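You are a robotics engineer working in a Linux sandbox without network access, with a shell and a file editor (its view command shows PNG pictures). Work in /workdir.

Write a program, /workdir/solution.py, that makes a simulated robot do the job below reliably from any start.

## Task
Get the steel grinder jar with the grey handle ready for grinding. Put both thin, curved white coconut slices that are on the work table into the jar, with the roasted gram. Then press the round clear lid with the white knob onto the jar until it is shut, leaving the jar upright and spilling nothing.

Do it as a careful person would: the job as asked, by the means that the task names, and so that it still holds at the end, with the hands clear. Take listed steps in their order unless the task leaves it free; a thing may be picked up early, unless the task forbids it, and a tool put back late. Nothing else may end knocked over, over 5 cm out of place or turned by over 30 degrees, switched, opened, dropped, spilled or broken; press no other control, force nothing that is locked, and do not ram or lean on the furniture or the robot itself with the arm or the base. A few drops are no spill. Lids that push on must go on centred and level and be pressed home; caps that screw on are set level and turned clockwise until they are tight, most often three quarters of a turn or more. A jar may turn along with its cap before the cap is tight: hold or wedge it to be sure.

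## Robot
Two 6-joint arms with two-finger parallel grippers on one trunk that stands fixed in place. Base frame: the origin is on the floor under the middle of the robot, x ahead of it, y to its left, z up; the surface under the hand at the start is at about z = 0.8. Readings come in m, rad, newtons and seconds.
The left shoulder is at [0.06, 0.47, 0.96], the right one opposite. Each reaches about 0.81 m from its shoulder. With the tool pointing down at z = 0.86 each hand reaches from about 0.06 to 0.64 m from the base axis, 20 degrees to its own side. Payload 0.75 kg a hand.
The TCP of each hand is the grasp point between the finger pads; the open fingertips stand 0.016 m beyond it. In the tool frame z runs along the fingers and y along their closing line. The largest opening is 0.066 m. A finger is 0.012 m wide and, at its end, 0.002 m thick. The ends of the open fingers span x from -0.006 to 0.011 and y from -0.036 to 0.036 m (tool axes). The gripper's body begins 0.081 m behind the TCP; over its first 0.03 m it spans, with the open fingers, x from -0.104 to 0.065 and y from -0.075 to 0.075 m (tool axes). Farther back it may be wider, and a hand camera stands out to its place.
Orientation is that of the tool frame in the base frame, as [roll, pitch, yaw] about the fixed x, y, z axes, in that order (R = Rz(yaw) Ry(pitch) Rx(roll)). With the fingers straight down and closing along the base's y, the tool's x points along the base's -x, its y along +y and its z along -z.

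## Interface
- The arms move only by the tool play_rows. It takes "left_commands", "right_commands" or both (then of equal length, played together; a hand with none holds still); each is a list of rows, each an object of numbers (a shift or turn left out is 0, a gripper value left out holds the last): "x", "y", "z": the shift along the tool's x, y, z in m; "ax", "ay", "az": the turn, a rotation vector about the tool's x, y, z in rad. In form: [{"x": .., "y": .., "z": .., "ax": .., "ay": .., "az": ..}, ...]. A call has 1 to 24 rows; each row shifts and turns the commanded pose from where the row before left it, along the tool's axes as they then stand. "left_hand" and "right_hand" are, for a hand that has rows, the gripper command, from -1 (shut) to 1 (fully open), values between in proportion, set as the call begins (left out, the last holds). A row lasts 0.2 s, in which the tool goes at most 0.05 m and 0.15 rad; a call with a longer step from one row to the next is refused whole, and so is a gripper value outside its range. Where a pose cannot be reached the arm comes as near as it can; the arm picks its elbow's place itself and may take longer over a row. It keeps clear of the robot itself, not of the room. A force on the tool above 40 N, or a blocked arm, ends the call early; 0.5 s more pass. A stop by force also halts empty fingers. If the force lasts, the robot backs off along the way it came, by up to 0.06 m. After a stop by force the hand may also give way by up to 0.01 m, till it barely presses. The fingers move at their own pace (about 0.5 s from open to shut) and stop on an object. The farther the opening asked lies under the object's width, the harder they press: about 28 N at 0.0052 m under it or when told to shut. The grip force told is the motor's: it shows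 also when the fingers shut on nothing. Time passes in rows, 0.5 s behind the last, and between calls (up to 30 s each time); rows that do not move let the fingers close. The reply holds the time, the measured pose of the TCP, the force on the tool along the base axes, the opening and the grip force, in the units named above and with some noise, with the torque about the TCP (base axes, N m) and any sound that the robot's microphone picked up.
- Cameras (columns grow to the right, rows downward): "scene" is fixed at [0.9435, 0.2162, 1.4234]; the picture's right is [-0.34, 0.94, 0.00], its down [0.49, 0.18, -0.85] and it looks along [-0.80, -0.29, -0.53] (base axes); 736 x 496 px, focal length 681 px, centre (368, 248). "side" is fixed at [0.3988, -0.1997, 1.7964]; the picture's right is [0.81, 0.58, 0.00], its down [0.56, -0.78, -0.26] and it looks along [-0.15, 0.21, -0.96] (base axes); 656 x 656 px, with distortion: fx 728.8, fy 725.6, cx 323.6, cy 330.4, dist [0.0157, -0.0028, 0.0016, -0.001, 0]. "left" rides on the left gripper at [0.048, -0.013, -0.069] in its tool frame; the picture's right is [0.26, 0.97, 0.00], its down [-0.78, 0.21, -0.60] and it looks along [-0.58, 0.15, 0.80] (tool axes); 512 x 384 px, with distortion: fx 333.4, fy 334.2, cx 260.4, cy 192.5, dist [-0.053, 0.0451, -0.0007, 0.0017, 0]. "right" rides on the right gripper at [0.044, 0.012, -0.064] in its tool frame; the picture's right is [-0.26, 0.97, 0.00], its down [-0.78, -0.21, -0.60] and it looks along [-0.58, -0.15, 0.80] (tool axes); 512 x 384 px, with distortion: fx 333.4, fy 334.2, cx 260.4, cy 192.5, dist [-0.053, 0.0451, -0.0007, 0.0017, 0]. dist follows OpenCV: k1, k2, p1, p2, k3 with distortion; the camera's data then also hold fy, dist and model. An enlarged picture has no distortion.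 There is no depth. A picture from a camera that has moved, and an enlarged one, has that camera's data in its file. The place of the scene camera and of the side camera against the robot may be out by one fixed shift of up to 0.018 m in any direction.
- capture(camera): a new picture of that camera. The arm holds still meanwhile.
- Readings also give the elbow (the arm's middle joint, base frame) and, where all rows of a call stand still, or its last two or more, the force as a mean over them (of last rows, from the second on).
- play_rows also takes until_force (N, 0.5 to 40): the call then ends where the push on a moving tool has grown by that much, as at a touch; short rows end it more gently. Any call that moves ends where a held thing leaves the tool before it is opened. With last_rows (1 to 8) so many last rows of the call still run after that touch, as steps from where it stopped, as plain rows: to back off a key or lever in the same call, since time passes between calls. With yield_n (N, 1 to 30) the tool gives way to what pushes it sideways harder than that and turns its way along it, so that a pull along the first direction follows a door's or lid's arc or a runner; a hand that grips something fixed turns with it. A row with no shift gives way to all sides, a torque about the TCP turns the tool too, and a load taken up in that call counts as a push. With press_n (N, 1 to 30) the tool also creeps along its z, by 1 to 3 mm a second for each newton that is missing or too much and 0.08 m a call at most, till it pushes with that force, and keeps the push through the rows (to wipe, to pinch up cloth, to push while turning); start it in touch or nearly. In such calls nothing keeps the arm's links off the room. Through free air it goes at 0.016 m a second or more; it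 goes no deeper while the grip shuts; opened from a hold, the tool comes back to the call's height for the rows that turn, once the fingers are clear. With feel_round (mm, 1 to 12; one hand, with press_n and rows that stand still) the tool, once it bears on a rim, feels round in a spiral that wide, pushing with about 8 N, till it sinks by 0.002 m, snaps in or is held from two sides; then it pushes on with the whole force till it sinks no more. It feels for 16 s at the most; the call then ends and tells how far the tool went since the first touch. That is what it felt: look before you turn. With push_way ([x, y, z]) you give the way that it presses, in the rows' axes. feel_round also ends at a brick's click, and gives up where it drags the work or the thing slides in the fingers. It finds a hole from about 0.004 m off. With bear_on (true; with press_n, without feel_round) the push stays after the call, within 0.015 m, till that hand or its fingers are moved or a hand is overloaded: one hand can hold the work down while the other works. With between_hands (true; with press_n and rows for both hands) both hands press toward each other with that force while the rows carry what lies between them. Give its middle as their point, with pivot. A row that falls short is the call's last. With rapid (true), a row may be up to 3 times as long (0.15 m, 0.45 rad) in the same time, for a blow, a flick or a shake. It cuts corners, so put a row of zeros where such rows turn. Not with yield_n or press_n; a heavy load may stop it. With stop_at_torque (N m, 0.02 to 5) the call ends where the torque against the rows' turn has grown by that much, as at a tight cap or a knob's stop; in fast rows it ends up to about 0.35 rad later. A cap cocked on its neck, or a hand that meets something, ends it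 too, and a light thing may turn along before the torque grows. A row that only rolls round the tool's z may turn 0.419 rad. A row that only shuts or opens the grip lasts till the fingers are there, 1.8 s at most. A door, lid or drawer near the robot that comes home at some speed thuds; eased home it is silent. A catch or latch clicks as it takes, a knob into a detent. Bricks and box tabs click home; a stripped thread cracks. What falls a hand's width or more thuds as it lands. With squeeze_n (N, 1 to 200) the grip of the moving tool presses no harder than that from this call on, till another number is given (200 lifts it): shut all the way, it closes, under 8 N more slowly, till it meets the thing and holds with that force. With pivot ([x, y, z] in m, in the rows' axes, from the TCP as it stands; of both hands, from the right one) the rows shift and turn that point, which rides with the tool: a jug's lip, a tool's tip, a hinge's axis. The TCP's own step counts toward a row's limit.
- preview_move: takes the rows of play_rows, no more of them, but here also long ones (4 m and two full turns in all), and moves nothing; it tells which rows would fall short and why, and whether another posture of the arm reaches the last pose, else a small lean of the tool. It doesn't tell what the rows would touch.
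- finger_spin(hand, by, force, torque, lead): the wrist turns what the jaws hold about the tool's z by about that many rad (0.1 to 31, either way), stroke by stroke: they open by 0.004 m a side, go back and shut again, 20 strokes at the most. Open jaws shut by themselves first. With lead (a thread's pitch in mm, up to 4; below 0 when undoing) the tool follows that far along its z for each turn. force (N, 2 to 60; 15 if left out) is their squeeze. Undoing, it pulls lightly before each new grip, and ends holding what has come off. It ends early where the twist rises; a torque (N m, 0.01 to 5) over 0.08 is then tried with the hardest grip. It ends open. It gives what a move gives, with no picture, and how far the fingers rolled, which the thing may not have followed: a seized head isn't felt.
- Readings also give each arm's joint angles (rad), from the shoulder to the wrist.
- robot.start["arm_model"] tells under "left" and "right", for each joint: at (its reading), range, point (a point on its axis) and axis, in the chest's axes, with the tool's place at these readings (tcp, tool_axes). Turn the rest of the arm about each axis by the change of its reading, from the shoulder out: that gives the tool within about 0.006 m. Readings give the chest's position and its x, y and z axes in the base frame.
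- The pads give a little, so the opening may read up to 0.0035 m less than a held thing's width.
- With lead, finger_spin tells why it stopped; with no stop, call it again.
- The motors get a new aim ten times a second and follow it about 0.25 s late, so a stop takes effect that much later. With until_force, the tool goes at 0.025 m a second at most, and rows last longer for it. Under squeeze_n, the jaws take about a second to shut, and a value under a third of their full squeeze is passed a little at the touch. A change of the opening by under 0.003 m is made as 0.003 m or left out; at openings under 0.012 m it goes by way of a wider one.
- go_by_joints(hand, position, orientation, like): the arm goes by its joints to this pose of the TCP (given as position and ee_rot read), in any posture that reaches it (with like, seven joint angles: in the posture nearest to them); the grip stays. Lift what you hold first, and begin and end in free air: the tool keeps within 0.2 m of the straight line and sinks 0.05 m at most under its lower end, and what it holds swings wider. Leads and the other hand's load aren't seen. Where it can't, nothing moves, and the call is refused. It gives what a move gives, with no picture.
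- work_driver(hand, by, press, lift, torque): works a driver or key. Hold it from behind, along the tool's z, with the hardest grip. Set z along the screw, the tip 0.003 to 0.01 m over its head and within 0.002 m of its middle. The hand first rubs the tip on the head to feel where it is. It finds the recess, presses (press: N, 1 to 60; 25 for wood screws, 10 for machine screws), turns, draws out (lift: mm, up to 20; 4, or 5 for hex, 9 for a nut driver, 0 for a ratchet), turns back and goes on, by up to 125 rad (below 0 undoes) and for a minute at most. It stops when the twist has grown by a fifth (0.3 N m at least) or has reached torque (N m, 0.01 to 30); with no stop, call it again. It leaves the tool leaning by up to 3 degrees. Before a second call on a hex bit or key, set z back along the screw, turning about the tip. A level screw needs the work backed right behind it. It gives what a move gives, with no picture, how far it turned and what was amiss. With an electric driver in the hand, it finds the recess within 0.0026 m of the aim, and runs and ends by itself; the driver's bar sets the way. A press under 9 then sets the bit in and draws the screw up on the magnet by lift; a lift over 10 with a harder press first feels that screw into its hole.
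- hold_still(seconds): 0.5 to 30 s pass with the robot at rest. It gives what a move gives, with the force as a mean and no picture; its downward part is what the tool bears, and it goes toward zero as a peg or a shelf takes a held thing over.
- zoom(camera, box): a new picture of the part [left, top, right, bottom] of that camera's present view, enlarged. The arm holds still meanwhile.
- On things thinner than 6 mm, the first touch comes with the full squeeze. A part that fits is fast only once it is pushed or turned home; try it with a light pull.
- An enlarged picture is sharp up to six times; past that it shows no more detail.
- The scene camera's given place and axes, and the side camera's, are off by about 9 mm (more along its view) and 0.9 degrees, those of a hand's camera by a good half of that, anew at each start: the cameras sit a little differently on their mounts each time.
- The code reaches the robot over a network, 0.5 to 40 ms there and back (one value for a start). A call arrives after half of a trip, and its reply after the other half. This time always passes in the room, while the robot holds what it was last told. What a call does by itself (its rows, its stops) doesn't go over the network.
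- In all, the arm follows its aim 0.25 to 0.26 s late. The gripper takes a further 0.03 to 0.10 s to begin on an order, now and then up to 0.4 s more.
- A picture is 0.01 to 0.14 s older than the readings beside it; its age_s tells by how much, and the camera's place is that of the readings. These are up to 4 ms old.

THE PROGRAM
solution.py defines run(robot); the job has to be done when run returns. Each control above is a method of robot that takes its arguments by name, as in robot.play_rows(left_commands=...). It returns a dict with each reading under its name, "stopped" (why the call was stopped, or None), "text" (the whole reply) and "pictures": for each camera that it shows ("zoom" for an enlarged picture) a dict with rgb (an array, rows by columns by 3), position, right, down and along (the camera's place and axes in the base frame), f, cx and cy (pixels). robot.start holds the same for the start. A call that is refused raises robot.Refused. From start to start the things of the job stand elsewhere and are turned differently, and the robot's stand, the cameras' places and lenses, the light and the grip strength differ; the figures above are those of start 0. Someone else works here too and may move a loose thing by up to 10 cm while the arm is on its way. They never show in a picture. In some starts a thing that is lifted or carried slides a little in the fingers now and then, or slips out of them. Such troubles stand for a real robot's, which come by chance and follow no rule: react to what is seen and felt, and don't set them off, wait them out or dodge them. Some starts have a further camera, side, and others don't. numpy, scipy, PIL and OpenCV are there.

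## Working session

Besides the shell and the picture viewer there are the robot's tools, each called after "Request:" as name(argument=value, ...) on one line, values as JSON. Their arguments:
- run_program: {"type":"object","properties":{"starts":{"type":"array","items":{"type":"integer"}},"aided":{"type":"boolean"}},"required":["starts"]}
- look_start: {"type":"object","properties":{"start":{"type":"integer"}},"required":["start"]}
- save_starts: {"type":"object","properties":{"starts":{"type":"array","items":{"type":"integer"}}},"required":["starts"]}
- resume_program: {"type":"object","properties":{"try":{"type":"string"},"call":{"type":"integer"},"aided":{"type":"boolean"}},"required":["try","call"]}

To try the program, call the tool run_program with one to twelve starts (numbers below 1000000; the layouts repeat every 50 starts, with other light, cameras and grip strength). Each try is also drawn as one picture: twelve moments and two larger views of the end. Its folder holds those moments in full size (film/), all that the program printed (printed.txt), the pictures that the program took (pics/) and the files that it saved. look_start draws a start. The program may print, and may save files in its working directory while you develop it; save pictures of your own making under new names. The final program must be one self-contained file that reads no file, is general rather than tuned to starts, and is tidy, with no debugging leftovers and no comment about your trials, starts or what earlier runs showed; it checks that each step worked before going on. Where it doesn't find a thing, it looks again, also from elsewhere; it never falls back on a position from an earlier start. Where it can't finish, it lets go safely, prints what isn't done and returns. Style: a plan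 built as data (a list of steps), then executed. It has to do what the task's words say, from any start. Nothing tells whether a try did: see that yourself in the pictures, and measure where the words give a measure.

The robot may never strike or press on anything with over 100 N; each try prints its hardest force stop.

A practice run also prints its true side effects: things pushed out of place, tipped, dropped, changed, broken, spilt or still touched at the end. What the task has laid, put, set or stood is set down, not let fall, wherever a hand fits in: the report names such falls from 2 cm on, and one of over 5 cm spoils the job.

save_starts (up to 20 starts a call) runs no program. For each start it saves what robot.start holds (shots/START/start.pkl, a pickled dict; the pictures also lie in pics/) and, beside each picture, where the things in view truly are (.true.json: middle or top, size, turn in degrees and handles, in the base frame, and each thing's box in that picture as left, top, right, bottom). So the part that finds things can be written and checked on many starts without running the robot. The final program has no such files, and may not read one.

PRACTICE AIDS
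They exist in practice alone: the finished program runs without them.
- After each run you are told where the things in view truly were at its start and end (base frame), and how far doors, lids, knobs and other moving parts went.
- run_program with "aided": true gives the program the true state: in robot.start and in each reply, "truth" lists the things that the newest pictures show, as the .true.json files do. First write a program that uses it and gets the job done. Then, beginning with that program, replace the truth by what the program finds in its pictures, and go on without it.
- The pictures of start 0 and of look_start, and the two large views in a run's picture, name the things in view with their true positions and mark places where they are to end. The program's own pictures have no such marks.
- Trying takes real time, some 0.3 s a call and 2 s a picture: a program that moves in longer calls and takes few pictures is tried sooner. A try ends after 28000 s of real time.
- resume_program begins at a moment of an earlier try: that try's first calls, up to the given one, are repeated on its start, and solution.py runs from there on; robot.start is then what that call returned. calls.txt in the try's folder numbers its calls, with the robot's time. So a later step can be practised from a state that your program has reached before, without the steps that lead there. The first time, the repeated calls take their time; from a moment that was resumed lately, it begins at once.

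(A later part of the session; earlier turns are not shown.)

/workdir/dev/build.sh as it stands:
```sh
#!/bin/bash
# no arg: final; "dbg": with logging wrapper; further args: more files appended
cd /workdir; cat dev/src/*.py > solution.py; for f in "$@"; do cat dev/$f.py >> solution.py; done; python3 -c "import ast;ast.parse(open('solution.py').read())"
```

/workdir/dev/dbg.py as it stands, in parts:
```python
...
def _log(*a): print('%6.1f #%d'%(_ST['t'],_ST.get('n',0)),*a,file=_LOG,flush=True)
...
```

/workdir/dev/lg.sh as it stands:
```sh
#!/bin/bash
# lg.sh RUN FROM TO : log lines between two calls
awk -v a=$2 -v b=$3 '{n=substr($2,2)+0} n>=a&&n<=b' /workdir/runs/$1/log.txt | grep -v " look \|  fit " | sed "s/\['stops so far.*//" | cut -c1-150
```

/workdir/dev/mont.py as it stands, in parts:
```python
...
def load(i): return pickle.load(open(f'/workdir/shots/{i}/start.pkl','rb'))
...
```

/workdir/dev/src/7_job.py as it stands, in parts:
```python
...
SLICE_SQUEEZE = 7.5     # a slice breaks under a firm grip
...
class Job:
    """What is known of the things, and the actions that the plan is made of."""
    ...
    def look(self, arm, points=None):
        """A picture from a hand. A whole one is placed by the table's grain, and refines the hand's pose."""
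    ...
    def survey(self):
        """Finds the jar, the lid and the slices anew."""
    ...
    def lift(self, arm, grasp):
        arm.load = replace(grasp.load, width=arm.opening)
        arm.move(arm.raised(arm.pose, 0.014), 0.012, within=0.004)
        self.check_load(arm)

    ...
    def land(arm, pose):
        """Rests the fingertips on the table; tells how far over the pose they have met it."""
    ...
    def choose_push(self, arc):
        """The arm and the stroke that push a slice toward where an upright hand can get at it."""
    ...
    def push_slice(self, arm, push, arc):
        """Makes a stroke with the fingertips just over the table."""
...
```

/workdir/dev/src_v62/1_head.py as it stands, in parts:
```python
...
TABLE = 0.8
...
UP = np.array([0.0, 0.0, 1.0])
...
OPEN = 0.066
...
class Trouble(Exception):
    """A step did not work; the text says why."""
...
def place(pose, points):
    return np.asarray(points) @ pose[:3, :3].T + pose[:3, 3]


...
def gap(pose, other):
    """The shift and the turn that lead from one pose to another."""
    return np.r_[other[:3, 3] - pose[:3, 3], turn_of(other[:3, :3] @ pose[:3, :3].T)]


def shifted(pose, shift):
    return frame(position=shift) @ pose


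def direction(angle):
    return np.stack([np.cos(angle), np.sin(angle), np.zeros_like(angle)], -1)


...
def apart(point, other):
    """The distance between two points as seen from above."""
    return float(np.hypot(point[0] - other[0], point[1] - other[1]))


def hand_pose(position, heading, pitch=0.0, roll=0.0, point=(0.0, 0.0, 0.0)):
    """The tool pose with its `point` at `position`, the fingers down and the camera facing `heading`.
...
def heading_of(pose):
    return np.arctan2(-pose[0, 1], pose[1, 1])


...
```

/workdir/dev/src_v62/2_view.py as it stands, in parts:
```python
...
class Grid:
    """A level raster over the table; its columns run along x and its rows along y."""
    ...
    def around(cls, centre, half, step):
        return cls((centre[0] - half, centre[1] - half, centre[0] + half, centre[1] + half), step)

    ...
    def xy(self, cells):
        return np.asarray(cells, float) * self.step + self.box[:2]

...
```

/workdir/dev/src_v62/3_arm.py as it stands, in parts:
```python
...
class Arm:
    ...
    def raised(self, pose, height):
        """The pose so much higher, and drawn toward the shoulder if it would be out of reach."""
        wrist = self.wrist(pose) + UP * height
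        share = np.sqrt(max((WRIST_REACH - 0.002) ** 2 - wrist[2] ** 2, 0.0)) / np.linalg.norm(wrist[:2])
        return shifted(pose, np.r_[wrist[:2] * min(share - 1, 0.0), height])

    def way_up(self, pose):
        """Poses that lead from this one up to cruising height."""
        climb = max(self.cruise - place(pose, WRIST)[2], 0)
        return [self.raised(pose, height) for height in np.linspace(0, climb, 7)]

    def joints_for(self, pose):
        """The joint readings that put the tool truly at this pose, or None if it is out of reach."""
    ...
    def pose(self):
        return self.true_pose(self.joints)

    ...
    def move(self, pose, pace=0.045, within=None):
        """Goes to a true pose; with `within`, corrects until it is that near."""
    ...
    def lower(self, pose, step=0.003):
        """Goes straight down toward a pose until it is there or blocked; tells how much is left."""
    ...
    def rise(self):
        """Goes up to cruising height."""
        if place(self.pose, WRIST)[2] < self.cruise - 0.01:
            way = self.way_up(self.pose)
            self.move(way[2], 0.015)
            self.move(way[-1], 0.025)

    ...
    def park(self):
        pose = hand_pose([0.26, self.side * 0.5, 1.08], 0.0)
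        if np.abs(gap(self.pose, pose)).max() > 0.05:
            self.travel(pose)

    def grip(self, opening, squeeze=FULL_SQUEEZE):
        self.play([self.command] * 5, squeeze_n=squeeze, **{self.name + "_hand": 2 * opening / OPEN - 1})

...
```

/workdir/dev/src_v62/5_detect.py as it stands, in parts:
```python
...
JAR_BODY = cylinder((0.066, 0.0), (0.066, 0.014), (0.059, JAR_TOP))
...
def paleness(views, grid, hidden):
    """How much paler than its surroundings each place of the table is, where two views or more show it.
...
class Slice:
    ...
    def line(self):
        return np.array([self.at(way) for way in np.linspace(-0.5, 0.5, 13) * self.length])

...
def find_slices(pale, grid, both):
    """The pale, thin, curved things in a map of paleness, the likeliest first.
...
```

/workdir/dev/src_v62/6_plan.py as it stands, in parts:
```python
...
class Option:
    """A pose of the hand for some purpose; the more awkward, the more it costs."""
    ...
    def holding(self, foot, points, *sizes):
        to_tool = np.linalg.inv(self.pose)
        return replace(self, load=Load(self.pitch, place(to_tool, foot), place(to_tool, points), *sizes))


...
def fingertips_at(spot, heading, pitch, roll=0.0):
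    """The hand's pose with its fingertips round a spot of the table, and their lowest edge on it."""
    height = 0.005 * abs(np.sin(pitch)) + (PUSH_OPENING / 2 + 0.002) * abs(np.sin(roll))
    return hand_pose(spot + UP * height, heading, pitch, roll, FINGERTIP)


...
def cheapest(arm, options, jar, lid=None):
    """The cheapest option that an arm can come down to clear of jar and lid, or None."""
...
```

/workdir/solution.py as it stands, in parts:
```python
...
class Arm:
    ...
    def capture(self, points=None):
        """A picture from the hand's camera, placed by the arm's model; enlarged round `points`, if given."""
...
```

```bash
cd /workdir && for r in 049_start16 049_start2 049_start4; do n=$(grep -m1 " carried" runs/$r/log.txt | awk '{print substr($2,2)}'); echo == $r; grep -m1 " pick " runs/$r/log.txt; dev/lg.sh $r $((n-8)) $((n+16)) | cut -c1-120; done
```

```text
== 049_start16
 102.8 #38 pick 0.3s open 0.066 right [ 248.8 -194.9  816. ] pitch 0 roll 0 twist 0.2 cost 2.5
 133.7 #56      r [ 248.9 -194.4  815.9] F [ -6.8 -12.4  16.4] w 0.066 g 0.1  
 134.6 #57      r [ 249.1 -194.4  815.5] F [-5.6 -9.7 24.3] w 0.0658 g 0.1  
 134.6 #57 lowered [ 0.3  0.5  1.5  4.7 -4.1  8.5]
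 135.7 #58      r [ 249.1 -194.5  815.7] F [2.1 3.2 6. ] w 0.0658 g 0.1  
 137.2 #59      r [ 249.  -194.5  815.6] F [2.31 3.48 5.26] w 0.0658 g 0.1  
 137.2 #59 touched [0.2 0.4 1.6] 5.26
 141.2 #60      r [ 248.8 -194.2  815.6] F [3.33 4.77 4.78] w 0.0429 g 6.4  
 141.2 #60       truth coconut slice0.043 [ 0.253 -0.198  0.803] 8 -9.0
 141.2 #60 shut on 0.0429 6.4
 142.7 #61      r [ 246.8 -196.6  827.4] F [ 2.2  3.7 -7.2] w 0.042 g 5.9  
 142.7 #61       truth coconut slice0.043 [ 0.252 -0.2    0.815] 8 -8.0
 142.7 #61 lifted 0.042
 145.6 #62      r [ 247.4 -198.2  944. ] F [ 1.  -0.8 -9.5] w 0.042 g 6.0  
 145.6 #62       truth coconut slice0.043 [ 0.253 -0.202  0.932] 8 -9.0
 150.3 #63      r [390.3 -27.  940.5] F [-18.6 -23.8  -6.6] w 0.042 g 6.6  
 150.3 #63       truth coconut slice0.043 [ 0.396 -0.032  0.927] 9 -28.0
 152.2 #64      r [402.3 -16.6 925.7] F [17.7 23.1  2.2] w 0.042 g 5.9  
 152.2 #64       truth coconut slice0.043 [ 0.411 -0.02   0.913] 2 -28.0
 152.2 #64 carried [125.6 -72.5 111.4] pitch 10 roll 0 twist -0.1
 152.2 #66 jar True [275.   55.7]
 155.5 #67      r [335.1  18.5 926.7] F [ 8.5 15.  -2.7] w 0.042 g 5.9  
 155.5 #67       truth coconut slice0.043 [0.345 0.017 0.915] 2 -28.0
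 156.8 #68      r [335.8  20.2 930.5] F [-4.  -9.3  0.9] w 0.042 g 6.6  
 156.8 #68       truth coconut slice0.043 [0.345 0.019 0.919] 2 -28.0
 157.7 #69      r [334.8  20.8 926.4] F [ -7.8 -15.6  -0.7] w 0.042 g 6.2  
 157.7 #69       truth coconut slice0.043 [0.344 0.019 0.915] 2 -28.0
 159.1 #70      r [335.2  22.3 927. ] F [ 1.8  4.9 -3.4] w 0.042 g 6.7  
 159.1 #70       truth coconut slice0.043 [0.345 0.021 0.916] 2 -28.0
 160.0 #71      r [336.   21.8 927.3] F [ 9.  19.3 -0.9] w 0.042 g 6.2  
 160.0 #71       truth coconut slice0.043 [0.346 0.02  0.916] 2 -28.0
 161.7 #72      r [320.6  28.3 930.6] F [-10.3 -22.5  -4.3] w 0.042 g 6.1  
 161.7 #72       truth coconut slice0.043 [0.33  0.027 0.919] 2 -28.0
 163.6 #73      r [295.7  45.1 927.9] F [ -7.2 -16.4  -0.6] w 0.042 g 6.6  
 163.6 #73       truth coconut slice0.043 [0.305 0.044 0.917] 2 -28.0
 164.9 #74      r [294.1  45.4 917. ] F [3.5 6.5 6.5] w 0.042 g 6.4  
 164.9 #74       truth coconut slice0.043 [0.304 0.044 0.906] 3 -28.0
 166.7 #75      r [282.3  62.2 896. ] F [ -7.  -19.5  -2.1] w 0.042 g 6.0  
 166.7 #75       truth coconut slice0.043 [0.292 0.061 0.885] 2 -28.0
 167.8 #76      r [282.1  65.1 893.8] F [3.  4.9 6.9] w 0.042 g 6.4  
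 167.8 #76       truth coconut slice0.043 [0.292 0.064 0.882] 3 -28.0
 168.9 #77      r [281.4  62.8 885.7] F [2.2 7.  5.4] w 0.042 g 6.5  
 168.9 #77       truth coconut slice0.043 [0.291 0.062 0.874] 2 -28.0
 168.9 #77 lowered [-0.6  0.2 -0.5  4.1  1.3  2.1]
 170.6 #78      r [280.9  61.7 884.2] F [ -5.54 -12.92   0.16] w 0.0491 g 0.1  
 170.6 #78       truth coconut slice0.043 [0.291 0.065 0.861] 27 -24.0
 172.8 #79      r [280.3  60.8 917.3] F [ 0.9  2.  -7.1] w 0.0491 g 0.1  
 174.7 #80      r [276.9  53.  992.4] F [-2.  -2.1 -8.8] w 0.0491 g 0.0  
 174.7 #80       truth coconut slice0.043 [0.291 0.066 0.861] 27 -23.0
 174.7 #80 laid [ 7.   7.  86.1] cost 5.0
== 049_start2
 103.3 #38 pick 1.3s open 0.022 right [ 428.7 -155.9  816. ] pitch 0 roll 0 twist -1.6 cost 0.4
 139.7 #58      r [ 429.4 -155.9  815.7] F [5.1 4.1 2.1] w 0.0222 g 0.6  
 141.2 #59      r [ 429.4 -155.9  815.8] F [5.46 4.42 1.89] w 0.0222 g 0.0  
 142.8 #60      r [ 429.6 -155.7  815.8] F [1.28 1.28 5.09] w 0.0225 g 1.3  
 142.8 #60 touched [0.9 0.2 1.8] 5.09
 145.3 #61      r [ 429.7 -155.2  815.6] F [-2.03 -2.27  3.15] w 0.0069 g 4.7  
 145.3 #61       truth coconut slice0.052 [ 0.427 -0.156  0.805] 6 -57.0
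 145.3 #61 shut on 0.0069 4.7
 147.4 #62      r [ 427.5 -156.6  822.3] F [ 1.9  2.9 -7.3] w 0.0057 g 8.2  
 147.4 #62       truth coconut slice0.052 [ 0.423 -0.158  0.811] 18 -55.0
 148.6 #63      r [ 431.3 -155.3  829.6] F [ 5.2  3.9 -5.1] w 0.0057 g 9.0  
 148.6 #63       truth coconut slice0.052 [ 0.427 -0.157  0.818] 19 -54.0
 148.6 #63 lifted 0.0057
 151.1 #64      r [ 430.4 -156.6  858.6] F [-1.9 -1.1 -9.8] w 0.0057 g 8.6  
 151.1 #64       truth coconut slice0.052 [ 0.426 -0.157  0.848] 19 -55.0
 153.1 #65      r [ 410.5 -137.5  861. ] F [10.4  7.5 -5.1] w 0.0057 g 8.5  
 153.1 #65       truth coconut slice0.052 [ 0.405 -0.139  0.85 ] 19 -36.0
 155.8 #66      r [ 406.6 -140.9  937. ] F [12.6 12.2 -0.8] w 0.0057 g 8.6  
 155.8 #66       truth coconut slice0.052 [ 0.402 -0.14   0.927] 29 -34.0
 155.8 #66 carried [  37.5 -140.1  119.9] pitch 0 roll 10 twist -1.3
 155.8 #68 jar True [368.    2.7]
 159.4 #69      r [386.8 -70.1 934.9] F [-13.1 -16.2  -4.1] w 0.0057 g 8.1  
 159.4 #69       truth coconut slice0.052 [ 0.383 -0.069  0.925] 29 -35.0
 160.3 #70      r [387.4 -69.5 935.6] F [-13.8 -15.   -3.4] w 0.0057 g 8.4  
 160.3 #70       truth coconut slice0.052 [ 0.383 -0.069  0.926] 29 -35.0
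 161.9 #71      r [382.9 -52.7 935.3] F [-13.  -16.9  -4.5] w 0.0057 g 8.6  
 161.9 #71       truth coconut slice0.052 [ 0.379 -0.052  0.925] 29 -34.0
 163.6 #72      r [374.8 -25.2 934.9] F [-14.2 -19.   -4.7] w 0.0057 g 8.5  
 163.6 #72       truth coconut slice0.052 [ 0.371 -0.024  0.925] 29 -34.0
 165.2 #73      r [375.8 -24.  920.1] F [2.4 4.3 6.5] w 0.0057 g 8.5  
 165.2 #73       truth coconut slice0.052 [ 0.372 -0.023  0.91 ] 29 -35.0
 167.1 #74      r [376.3  -3.  901.2] F [-3.5 -5.  -1.7] w 0.0 g 24.0 stopped in row 5 (right hand): the held thing left
 167.1 #74       truth coconut slice0.052 [ 0.372 -0.015  0.861] 168 -17.0
 167.1 #74 !! lay_slice the right arm was stopped in row 5 (right hand): the held thing left the tool; the commanded pos
 168.7 #75      l [ 309.6  223.3 1115.1] F [-5.39  3.27 -6.97] w 0.066 g 0.2  
 168.7 #75       truth coconut slice0.052 [ 0.372 -0.015  0.86 ] 171 -18.0
 170.2 #76      r [376.3  -2.9 901.4] F [-3.07 -4.12 -1.9 ] w 0.0 g 23.6  
 171.9 #77      r [376.3  -2.9 901.5] F [-2.74 -4.21 -1.28] w 0.018 g 0.0  
 173.7 #78      r [375.2  -4.7 923.9] F [-2.2 -1.6 -8.7] w 0.018 g 0.1  
 175.4 #79      r [376.1  -3.5 994.1] F [-2.2 -4.6 -7.9] w 0.018 g 0.0  
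 180.8 #80      r [ 283.2 -413.6 1072.1] F [10.5  2.9  4.6] w 0.018 g 0.1  
 183.3 #81      r [ 257.8 -501.6 1081.2] F [ 3.6  0.8 -5. ] w 0.018 g 0.0  
 184.9 #82      l [ 309.9  223.3 1115.4] F [-1.12  0.64 -0.58] w 0.066 g 0.1  
== 049_start4
 103.8 #39 pick none
 322.5 #142      r [ 245.9 -142.9  815.8] F [-1.43 -0.59  1.25] w 0.0659 g 0.0  
 324.0 #143      r [ 245.9 -142.9  815.6] F [-2.28 -2.19  7.39] w 0.0659 g 0.0  
 325.6 #144      r [ 245.8 -142.9  815.6] F [0.18 1.24 4.75] w 0.0659 g 0.1  
 325.6 #144 touched [1.5 0.1 1.6] 4.75
 329.1 #145      r [ 245.4 -143.4  815.6] F [-0.09  1.34  6.01] w 0.0421 g 6.9  
 329.1 #145       truth coconut slice0.043 [ 0.249 -0.144  0.803] 7 -125.0
 329.1 #145 shut on 0.0421 6.9
 330.6 #146      r [ 243.7 -145.9  824.5] F [-0.1 -2.1 -9.4] w 0.042 g 5.4  
 330.6 #146       truth coconut slice0.043 [ 0.247 -0.147  0.812] 7 -125.0
 331.8 #147      r [ 245.9 -141.9  830.4] F [ 1.3  3.8 -5.7] w 0.042 g 6.0  
 331.8 #147       truth coconut slice0.043 [ 0.25  -0.143  0.817] 8 -125.0
 331.8 #147 lifted 0.042
 333.4 #148      r [ 244.4 -144.   858.6] F [ -0.4  -1.9 -10.2] w 0.042 g 5.4  
 333.4 #148       truth coconut slice0.043 [ 0.248 -0.145  0.846] 7 -125.0
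 336.5 #149      r [ 340.4 -113.   858.4] F [-10.1 -12.7  -0.2] w 0.042 g 5.9  
 336.5 #149       truth coconut slice0.043 [ 0.344 -0.114  0.845] 8 -102.0
 338.9 #150      r [ 339.5 -113.4  923.3] F [-0.6  0.  -9.1] w 0.042 g 6.0  
 338.9 #150       truth coconut slice0.043 [ 0.343 -0.115  0.91 ] 8 -101.0
 338.9 #150 carried [  72.5 -125.6  110.5] pitch 0 roll 0 twist -1.4
 338.9 #152       truth coconut slice0.043 [ 0.344 -0.115  0.91 ] 8 -101.0
 338.9 #152 jar True [263.9  14.4]
 342.2 #153      r [302.7 -47.8 931. ] F [ -9.3 -17.7  -3.8] w 0.042 g 5.4  
 342.2 #153       truth coconut slice0.043 [ 0.307 -0.049  0.919] 7 -101.0
 343.4 #154      r [301.7 -47.7 926.9] F [-2.7 -4.8  3.6] w 0.042 g 6.5  
 343.4 #154       truth coconut slice0.043 [ 0.306 -0.049  0.915] 7 -101.0
 344.9 #155      r [291.4 -32.5 924.8] F [ -7.8 -19.1  -3.7] w 0.042 g 6.4  
 344.9 #155       truth coconut slice0.043 [ 0.295 -0.034  0.913] 7 -101.0
 346.7 #156      r [280.5  -9.3 926.3] F [ -8.6 -21.4  -3.5] w 0.042 g 6.1  
 346.7 #156       truth coconut slice0.043 [ 0.284 -0.01   0.914] 8 -101.0
 347.8 #157      r [280.5  -7.7 918.5] F [1.3 3.2 5.5] w 0.042 g 6.3  
 347.8 #157       truth coconut slice0.043 [ 0.284 -0.009  0.907] 7 -102.0
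 349.9 #158      r [262.1  13.4 891.1] F [ -6.  -16.4   0.5] w 0.042 g 5.7  
 349.9 #158       truth coconut slice0.043 [0.266 0.012 0.879] 7 -101.0
 351.1 #159      r [262.3  15.6 886.1] F [ -8.3 -18.2  -1. ] w 0.042 g 6.3  
 351.1 #159       truth coconut slice0.043 [0.266 0.014 0.874] 7 -101.0
 352.4 #160      r [262.9  15.5 883.7] F [ 6.6 20.9  0.5] w 0.042 g 6.1  
 352.4 #160       truth coconut slice0.043 [0.267 0.014 0.872] 7 -101.0
 352.4 #160 lowered [-0.1  0.7  0.7  2.1 -3.7  2.6]
 354.2 #161      r [263.   15.4 883.8] F [ 5.99 16.24 -0.64] w 0.048 g 0.2  
 354.2 #161       truth coconut slice0.043 [ 0.279 -0.006  0.862] 16 -86.0
 355.9 #162      r [263.1  12.4 913.2] F [-0.5 -0.3 -9. ] w 0.048 g 0.1  
 355.9 #162       truth coconut slice0.043 [ 0.279 -0.006  0.862] 15 -86.0
 357.8 #163      r [264.1  15.7 994.2] F [-1.1 -5.4 -9.2] w 0.048 g 0.2  
 357.8 #163 laid [-0.9  0.5 83. ] cost 3.4
 359.6 #164      r [264.3  16.  995.1] F [-0.67 -3.96 -7.85] w 0.0659 g 0.0  
 361.8 #165      r [ 273.6    6.8 1006.1] F [12.9 23.   4.6] w 0.0659 g 0.1  
```

```bash
cd /workdir && cat > dev/x3.py <<'E'
import numpy as np, glob, json
from scipy.spatial.transform import Rotation as Ro
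def rows(s,shift,n):
    R=Ro.from_euler('xyz',s['right_ee_rot']).as_matrix(); d=R.T@np.array(shift)/n
    return [dict(x=d[0],y=d[1],z=d[2])]*n
def sl(r):
    return [(t['centre'],t['foot_top_z'],t['tilt']) for t in r.get('truth',[]) if t['name']=='coconut slice' and t['centre'][2]>.84]
def run(robot):
    C=json.load(open('/workdir/dev/x1.json')); k=len(glob.glob('/workdir/runs/*_start*'))-C['base']
    P=C['p'][k%len(C['p'])]; s=robot.start; z=s['right_position'][2]+P-.871
    s=robot.play_rows(right_commands=rows(s,[0,0,P-.871],10))
    while s['right_position'][2]<z-.0006: s=robot.play_rows(right_commands=rows(s,[0,0,max(.001,.7*(z-s['right_position'][2]))],3))
    print('before',sl(robot.capture(camera='right')))
    s=robot.play_rows(right_commands=[{}]*5,squeeze_n=200,right_hand=2*.022/.066-1)
    robot.play_rows(right_commands=rows(s,[0,0,.1],10))
    print('after',sl(robot.capture(camera='scene')))
E
cp dev/x3.py solution.py; python3 - <<'E'
import json,glob
json.dump(dict(base=len(glob.glob('/workdir/runs/*_start*'))+1,p=[.906,.909,.912,.915]),open('/workdir/dev/x1.json','w'))
E
```

```text
(no output)
```

Request:
resume_program(try="054_start41", call=159, aided=true)

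```text
start 41: the program ran to its end; ended at 361 s after 7 calls; force stops 0; side effects: coconut slice was let fall 5 cm into its place; picture: runs/073_start41/film.png
truly, at the start (base frame, m): coconut slice middle [0.316, -0.082, 0.803], turned -177.0 degrees; grinder jar middle [0.363, 0.077, 0.856], turned -178.0 degrees; coconut slice middle [0.492, -0.132, 0.803], turned 170.0 degrees; lid latch middle [0.436, 0.078, 0.904], slid to 0.0 (shut 0.0, open 0.009); jar spindle middle [0.34, 0.076, 0.831], turned to -0.0 degrees (shut 0.0, open 360.0); grinder jar lid middle [0.44, 0.25, 0.823], turned -90.0 degrees
truly, at the end (base frame, m): coconut slice middle [0.318, 0.083, 0.858], turned 29.0 degrees; grinder jar middle [0.363, 0.077, 0.856], turned -178.0 degrees; coconut slice middle [0.492, -0.132, 0.803], turned 170.0 degrees; lid latch middle [0.436, 0.078, 0.904], slid to 0.0 (shut 0.0, open 0.009); jar spindle middle [0.34, 0.076, 0.831], turned to 0.0 degrees (shut 0.0, open 360.0); grinder jar lid middle [0.44, 0.25, 0.823], turned -90.0 degrees; tablespoon middle [0.671, -0.095, 0.809], turned -101.0 degrees
truly, parts that move: lid latch slides from 0 (shut) to 9 (open) mm: 0 at the start, 0 to 0 on the way, 0 at the end; jar spindle turns from 0 (shut) to 360 (open) degrees: -0 at the start, -0 to -0 on the way, 0 at the end
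before [([0.329, 0.093, 0.907], [0.899, 0.915], 8)]
after [([0.318, 0.083, 0.858], [0.848, 0.868], 37)]
```

Request:
resume_program(try="054_start41", call=159, aided=true)

```text
start 41: the program ran to its end; ended at 361 s after 7 calls; force stops 0; side effects: coconut was dropped, not set down; coconut slice was let fall 5 cm into its place; picture: runs/074_start41/film.png
truly, at the start (base frame, m): coconut slice middle [0.316, -0.082, 0.803], turned -177.0 degrees; grinder jar middle [0.363, 0.077, 0.856], turned -178.0 degrees; coconut slice middle [0.492, -0.132, 0.803], turned 170.0 degrees; lid latch middle [0.436, 0.078, 0.904], slid to 0.0 (shut 0.0, open 0.009); jar spindle middle [0.34, 0.076, 0.831], turned to -0.0 degrees (shut 0.0, open 360.0); grinder jar lid middle [0.44, 0.25, 0.823], turned -90.0 degrees
truly, at the end (base frame, m): coconut slice middle [0.314, 0.072, 0.858], turned 61.0 degrees; grinder jar middle [0.363, 0.077, 0.856], turned -178.0 degrees; coconut slice middle [0.492, -0.132, 0.803], turned 170.0 degrees; lid latch middle [0.436, 0.078, 0.904], slid to 0.0 (shut 0.0, open 0.009); jar spindle middle [0.34, 0.076, 0.831], turned to 0.0 degrees (shut 0.0, open 360.0); grinder jar lid middle [0.44, 0.25, 0.823], turned -90.0 degrees; tablespoon middle [0.671, -0.095, 0.809], turned -101.0 degrees
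truly, parts that move: lid latch slides from 0 (shut) to 9 (open) mm: 0 at the start, 0 to 0 on the way, 0 at the end; jar spindle turns from 0 (shut) to 360 (open) degrees: -0 at the start, -0 to -0 on the way, 0 at the end
before [([0.33, 0.093, 0.91], [0.903, 0.918], 8)]
after [([0.314, 0.072, 0.858], [0.848, 0.869], 27)]
```

Request:
resume_program(try="054_start41", call=159, aided=true)

```text
start 41: the program ran to its end; ended at 360 s after 6 calls; force stops 0; side effects: coconut was dropped, not set down; coconut slice was let fall 5 cm into its place; picture: runs/075_start41/film.png
truly, at the start (base frame, m): coconut slice middle [0.316, -0.082, 0.803], turned -177.0 degrees; grinder jar middle [0.363, 0.077, 0.856], turned -178.0 degrees; coconut slice middle [0.492, -0.132, 0.803], turned 170.0 degrees; lid latch middle [0.436, 0.078, 0.904], slid to 0.0 (shut 0.0, open 0.009); jar spindle middle [0.34, 0.076, 0.831], turned to -0.0 degrees (shut 0.0, open 360.0); grinder jar lid middle [0.44, 0.25, 0.823], turned -90.0 degrees
truly, at the end (base frame, m): coconut slice middle [0.338, 0.062, 0.861], turned -39.0 degrees; grinder jar middle [0.363, 0.077, 0.856], turned -178.0 degrees; coconut slice middle [0.492, -0.132, 0.803], turned 170.0 degrees; lid latch middle [0.436, 0.078, 0.904], slid to 0.0 (shut 0.0, open 0.009); jar spindle middle [0.34, 0.076, 0.831], turned to 0.0 degrees (shut 0.0, open 360.0); grinder jar lid middle [0.44, 0.25, 0.823], turned -90.0 degrees; tablespoon middle [0.671, -0.095, 0.809], turned -101.0 degrees
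truly, parts that move: lid latch slides from 0 (shut) to 9 (open) mm: 0 at the start, 0 to 0 on the way, 0 at the end; jar spindle turns from 0 (shut) to 360 (open) degrees: -0 at the start, -0 to -0 on the way, 0 at the end
before [([0.329, 0.092, 0.912], [0.904, 0.92], 8)]
after [([0.338, 0.062, 0.861], [0.851, 0.87], 171)]
```

Request:
resume_program(try="054_start41", call=159, aided=true)

```text
start 41: the program ran to its end; ended at 360 s after 6 calls; force stops 0; side effects: coconut was dropped, not set down; coconut slice was let fall 6 cm into its place; picture: runs/076_start41/film.png
truly, at the start (base frame, m): coconut slice middle [0.316, -0.082, 0.803], turned -177.0 degrees; grinder jar middle [0.363, 0.077, 0.856], turned -178.0 degrees; coconut slice middle [0.492, -0.132, 0.803], turned 170.0 degrees; lid latch middle [0.436, 0.078, 0.904], slid to 0.0 (shut 0.0, open 0.009); jar spindle middle [0.34, 0.076, 0.831], turned to -0.0 degrees (shut 0.0, open 360.0); grinder jar lid middle [0.44, 0.25, 0.823], turned -90.0 degrees
truly, at the end (base frame, m): coconut slice middle [0.32, 0.067, 0.859], turned -17.0 degrees; grinder jar middle [0.363, 0.077, 0.856], turned -178.0 degrees; coconut slice middle [0.492, -0.132, 0.803], turned 170.0 degrees; lid latch middle [0.436, 0.078, 0.904], slid to 0.0 (shut 0.0, open 0.009); jar spindle middle [0.34, 0.076, 0.831], turned to 0.0 degrees (shut 0.0, open 360.0); grinder jar lid middle [0.44, 0.25, 0.823], turned -90.0 degrees; tablespoon middle [0.671, -0.095, 0.809], turned -101.0 degrees
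truly, parts that move: lid latch slides from 0 (shut) to 9 (open) mm: 0 at the start, 0 to 0 on the way, 0 at the end; jar spindle turns from 0 (shut) to 360 (open) degrees: -0 at the start, -0 to -0 on the way, 0 at the end
before [([0.329, 0.093, 0.915], [0.907, 0.923], 8)]
after [([0.32, 0.067, 0.859], [0.849, 0.869], 158)]
```

```bash
cd /workdir && cat > dev/poses.py <<'E'
import re,glob,numpy as np,collections,sys
pat=re.compile(r'\s*(\S+) #(\d+)\s+([lr]) \[([^\]]*)\] F \[([^\]]*)\] w (\S+) g (\S+)(.*)')
tr=re.compile(r'truth coconut slice0.04\d* \[([^\]]*)\] (\S+) (\S+)')
rest=collections.Counter()
for f in sorted(glob.glob('runs/0*/log.txt')):
    r=f.split('/')[1]
    if int(r[:3])<int(sys.argv[1]): continue
    c=None; ev=[]; last=None; pk=''
    for l in open(f):
        if m:=tr.search(l): c0=c; c=(np.array(m[1].split(),float),int(m[2]),float(m[3]))
        if ' pick ' in l and 'open' in l: pk=re.search(r'open (\S+).*pitch (\S+)',l).groups(); pose=c; xy=np.array(re.search(r'\[([^\]]*)\]',l)[1].split(),float)/1e3
        if 'shut on' in l or '!! pinch' in l:
            if pose is not None and np.linalg.norm(xy[:2]-pose[0][:2])<.025: ev.append('[t%d z%d %s p%s %s]'%(pose[1],pose[0][2]*1e3-800,'E' if pk[0]=='0.066' else 'X',pk[1],'ok w%.1f'%(1e3*float(l.split()[4])) if 'shut on' in l else 'MISS'))
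        if '!! lift' in l: ev.append('LIFTLOST')
        if '!! carry' in l or '!! lay' in l: ev.append('lost')
    if any('t1' in e or 'MISS' in e or 'LIFT' in e for e in ev): print(r,' '.join(ev))
E
python3 dev/poses.py 46; grep -h "truth coconut slice0.04" runs/0[345]*/log.txt | awk '{gsub(/[][]/," "); z=$(NF-2); if (z<0.806) print z, $(NF-1)}' | sort | uniq -c | sort -rn | head -20
```

```text
046_start4 [t8 z3 E p0 ok w42.8] lost [t8 z3 E p0 ok w42.3] lost [t172 z1 E p0 ok w42.6] lost [t8 z3 E p10 MISS] [t8 z3 E p10 ok w42.0] lost lost
046_start5 [t8 z3 E p0 ok w42.1] lost [t8 z3 E p0 ok w42.3] lost [t8 z3 E p0 ok w41.9] lost [t172 z1 E p10 ok w49.7] LIFTLOST [t172 z1 E p10 ok w41.9] lost
046_start9 [t8 z3 E p0 ok w42.9] LIFTLOST
050_start0 [t8 z3 E p0 ok w42.5] [t172 z1 E p10 ok w42.2] [t172 z1 E p10 ok w42.5]
050_start26 [t8 z3 E p0 ok w41.8] [t172 z1 E p0 ok w42.5] lost [t8 z3 E p0 ok w42.5] lost [t8 z3 E p10 ok w40.5] LIFTLOST [t8 z3 E p10 ok w38.8] LIFTLOST [t8 z3 E p0 ok w43.9]
050_start6 [t8 z3 E p0 ok w41.8] [t172 z1 E p10 ok w42.2] [t8 z3 E p0 MISS] [t8 z3 E p0 ok w42.8]
051_start26 [t8 z3 E p0 ok w41.5] [t8 z3 E p10 ok w42.2] lost [t172 z1 E p0 ok w41.8] [t8 z3 E p0 ok w41.8]
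    596 0.803 8
    311 0.803 7
    140 0.802 1
    111 0.803 9
     85 0.802 3
     80 0.803 6
     72 0.801 172
     68 0.802 2
     53 0.803 2
     51 0.802 0
     43 0.803 10
     39 0.803 5
     35 0.803 1
     34 0.803 3
     31 0.803 11
     30 0.802 5
     28 0.804 10
     28 0.802 173
     27 0.803 4
     25 0.801 177
```

```bash
cd /workdir && cat > dev/poses2.py <<'E'
import re,glob,numpy as np,collections,sys
from surv import pat
tr=re.compile(r'truth coconut slice(0.0\d*) \[([^\]]*)\] (\S+) (\S+)')
P=collections.Counter(); G=[]; fly=[]
for f in sorted(glob.glob('runs/0*/log.txt')):
    r=f.split('/')[1]
    if int(r[:3])<46: continue
    L=open(f).read().split('\n'); c={}; hand={}; pk=None
    for i,l in enumerate(L):
        if m:=tr.search(l): c['T' if float(m[1])<.048 else 'G']=(np.array(m[2].split(),float),int(m[3]))
        if m:=pat.match(l):
            p=np.array(m[4].split(),float)/1e3; prev=hand.get(m[3]); hand[m[3]]=p; cur=p
            if 'held thing left' in l and prev is not None and p[2]>.84:
                for l2 in L[i+1:i+40]:
                    if 'look' in l2: break
                    if m2:=tr.search(l2): q=np.array(m2[2].split(),float); k=float(m2[1])<.048
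                    else: continue
                d=(p-prev)[:2]; n=np.linalg.norm(d); u=d/max(n,1e-6); o=(q-p)[:2]
                if k: fly.append('%s z%d leg%d along%d aside%d->z%d'%(r,p[2]*1e3,n*1e3,o@u*1e3,(u[0]*o[1]-u[1]*o[0])*1e3,q[2]*1e3))
        if ' pick ' in l and 'open' in l: pk=re.search(r'open (\S+).*pitch (\S+)',l).groups()
        if ' carried' in l and pk and int(r[:3])>46:
            a=re.search(r'pitch (\S+) roll (\S+)',l).groups()
            if float(l.split('[')[1].split(']')[0].split()[2])>90:
                P[pk[0],pk[1],a]+=1
                if pk[0]=='0.022': G.append((round((c['G'][0][2]-cur[2])*1e3,1),c['G'][1],a))
for k in sorted(P): print(k,P[k])
print(sorted(G)); print('\n'.join(fly))
E
PYTHONPATH=dev python3 dev/poses2.py
```

```text
('0.022', '0', ('0', '-10')) 3
('0.022', '0', ('0', '-20')) 2
('0.022', '0', ('0', '0')) 6
('0.022', '0', ('0', '10')) 3
('0.022', '0', ('0', '20')) 7
('0.022', '0', ('10', '-10')) 1
('0.022', '0', ('10', '0')) 2
('0.022', '0', ('19', '20')) 2
('0.022', '0', ('20', '10')) 1
('0.022', '0', ('28', '20')) 1
('0.022', '0', ('29', '-10')) 3
('0.022', '0', ('29', '10')) 4
('0.066', '0', ('0', '0')) 6
('0.066', '0', ('10', '0')) 6
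('0.066', '0', ('20', '0')) 8
('0.066', '0', ('30', '0')) 8
('0.066', '10', ('10', '0')) 3
('0.066', '10', ('20', '0')) 1
[(np.float64(-15.0), 169, ('10', '-10')), (np.float64(-14.2), 9, ('20', '10')), (np.float64(-13.0), 155, ('0', '20')), (np.float64(-13.0), 167, ('0', '20')), (np.float64(-12.4), 33, ('0', '10')), (np.float64(-12.3), 11, ('0', '0')), (np.float64(-12.2), 155, ('10', '0')), (np.float64(-12.1), 34, ('0', '0')), (np.float64(-12.1), 163, ('0', '-10')), (np.float64(-12.0), 27, ('0', '-20')), (np.float64(-11.9), 34, ('0', '0')), (np.float64(-11.7), 40, ('0', '10')), (np.float64(-11.5), 21, ('0', '-10')), (np.float64(-11.3), 38, ('19', '20')), (np.float64(-11.2), 9, ('0', '0')), (np.float64(-11.1), 32, ('19', '20')), (np.float64(-10.9), 12, ('0', '0')), (np.float64(-10.5), 23, ('29', '-10')), (np.float64(-10.4), 31, ('10', '0')), (np.float64(-10.4), 141, ('0', '20')), (np.float64(-10.3), 159, ('0', '20')), (np.float64(-10.0), 29, ('0', '10')), (np.float64(-9.9), 12, ('0', '-10')), (np.float64(-9.6), 40, ('28', '20')), (np.float64(-9.6), 42, ('29', '-10')), (np.float64(-9.6), 142, ('29', '-10')), (np.float64(-9.3), 16, ('0', '20')), (np.float64(-9.2), 21, ('0', '20')), (np.float64(-9.2), 26, ('29', '10')), (np.float64(-9.1), 14, ('0', '20')), (np.float64(-9.0), 17, ('0', '-20')), (np.float64(-8.8), 10, ('0', '0')), (np.float64(-8.7), 28, ('29', '10')), (np.float64(-8.6), 26, ('29', '10')), (np.float64(-8.6), 29, ('29', '10'))]
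046_start4 z916 leg3 along33 aside75->z803
046_start4 z857 leg49 along-15 aside7->z801
046_start4 z852 leg100 along-5 aside-3->z803
046_start5 z938 leg59 along-124 aside12->z803
046_start5 z853 leg20 along8 aside13->z803
046_start5 z862 leg39 along27 aside-34->z801
046_start5 z927 leg72 along-13 aside-15->z801
050_start23 z931 leg29 along59 aside114->z801
050_start26 z882 leg3 along10 aside0->z803
050_start26 z859 leg5 along-19 aside-7->z803
051_start26 z927 leg0 along-92 aside-30->z801
```

```bash
cd /workdir && cat > dev/e26.py <<'E'

import random, json
def _tight():
    return [v for k,v in _ST['last'].items() if k.startswith('coconut slice0.04')][0]
_OUT=open('res.jsonl','w')
def _local(job,arm,spot):
    views=[]; arm.rise() if arm.pose[2,3]<.9 else None; arm.grip(OPEN)
    for dx,dy in ((-.05,-.045),(-.05,.045),(-.11,0)):
        p=hand_pose([max(spot[0]+dx,.22),spot[1]+dy,1.0],0.0,np.radians(-15))
        if arm.joints_for(p) is None: continue
        arm.move(p); views.append(job.look(arm))
    g=Grid.around(spot[:2],.09,.001)
    f=[a for a in find_slices(paleness(views,g,(place(job.jar,JAR_BODY),)),g,False) if a.tight]
    return f[0] if f else None
def _exp(robot):
    job=Job(robot); rnd=random.Random(int(robot.start['left_position'][0]*1e6)+5)
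    job.survey(); arm=job.arms[1]; job.arms[0].park()
    arc=[a for a in job.slices if a.tight][0]; job.slices=[a for a in job.slices if not a.tight]
    homes=[np.array([job.table.near_edge+dx,y,TABLE]) for dx in (.15,.12,.18) for y in (-.27,-.33,-.22,-.38)]
    home=max(homes,key=lambda h:min(.13,apart(h,job.jar[:3,3])-.1,*[apart(h,a.middle) for a in job.slices]))
    t0=_ST['t']; lost=0
    while _ST['t']<t0+1250 and lost<3:
        if arc is None:
            arc=_local(job,arm,_tight()[0])
            if arc is None: lost+=1; _log('not seen'); continue
        lost=0; c,tilt=_tight(); g=None
        for _ in range(30):
            pitch,flip,inset=rnd.choice([0,0,10,10,-10]),rnd.choice([0,180]),rnd.uniform(-1,6.5)
            if apart(arc.middle,home)>.09: pitch,inset=abs(pitch),3
            spot=(arc.line[0]+arc.line[-1])/2+inset/1e3*direction(arc.facing)
            o=Option(0,fingertips_at(spot,arc.facing+np.radians(flip),np.radians(pitch)),np.radians(pitch)).holding(arc.middle,arc.outline,.042,.0065)
            if g:=cheapest(arm,[o],job.jar,job.lid): break
        R=dict(n=_ST['n'],tilt=tilt,z=c[2],pitch=pitch,flip=flip,inset=inset,R=arc.radius,L=arc.length,W=arc.width,stage='land')
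        try:
            if g is None:
                a,push=job.choose_push(arc)
                if a is None: break
                job.push_slice(a,push,arc); job.arms[0].park(); arc=None; continue
            arm.move(arm.way_up(g.pose)[-1]); arm.move(arm.way_up(g.pose)[3],.03); arm.move(arm.raised(g.pose,.028),.02); job.look(arm)
            R['met']=job.land(arm,g.pose); d=gap(np.eye(4),np.linalg.inv(g.pose)@arm.pose); R['off']=d.round(4).tolist(); R['fz']=arm.force[2]
            R['stage']='close'; t=_ST['t']; arm.grip(.03,SLICE_SQUEEZE); R.update(w=arm.opening,g=arm.squeeze,dt=_ST['t']-t,dz=(arm.pose-g.pose)[2,3],tilt1=_tight()[1])
            if not .037<arm.opening<.047: raise Trouble('miss')
            R['stage']='lift'; job.lift(arm,g); R.update(stage='carry',w2=arm.opening,tilt2=_tight()[1],hang=_tight()[0][2]-arm.pose[2,3])
            drop=tilt<90 or rnd.random()<.12
            h=heading_of(arm.pose)+rnd.uniform(-.7,.7)
            p=hand_pose(home+UP*.03,h,g.pitch,point=arm.load.foot)
            if arm.joints_for(p) is None: p=hand_pose(home+UP*.03,rnd.uniform(-1,2),g.pitch,point=arm.load.foot)
            arm.move(arm.raised(arm.pose,.015),.02); arm.move(p,.03); R['stage']='ok'
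            if drop: arm.move(hand_pose(home+UP*.07,heading_of(p),np.radians(rnd.uniform(20,35)),np.radians(rnd.uniform(-20,20)),point=arm.load.foot),.03)
            else: arm.lower(shifted(p,-UP*.029))
        except Trouble as e: R['err']=str(e)[-60:]
        if g is not None: print(json.dumps(R),file=_OUT,flush=True)
        for _ in range(3):
            try: arm.grip(OPEN); arm.load=None; arm.rise(); break
            except Trouble: pass
        arc=None
_run=_exp
_KEEP=False
_V=type('L',(list,),dict(append=lambda s,v:None,extend=lambda s,v:None))(); _V=_V
_fin=run
def run(robot):
    global _V
    try: _fin(robot)
    except pickle.PicklingError: pass
E
dev/build.sh dbg e26
```

```text
(no output)
```

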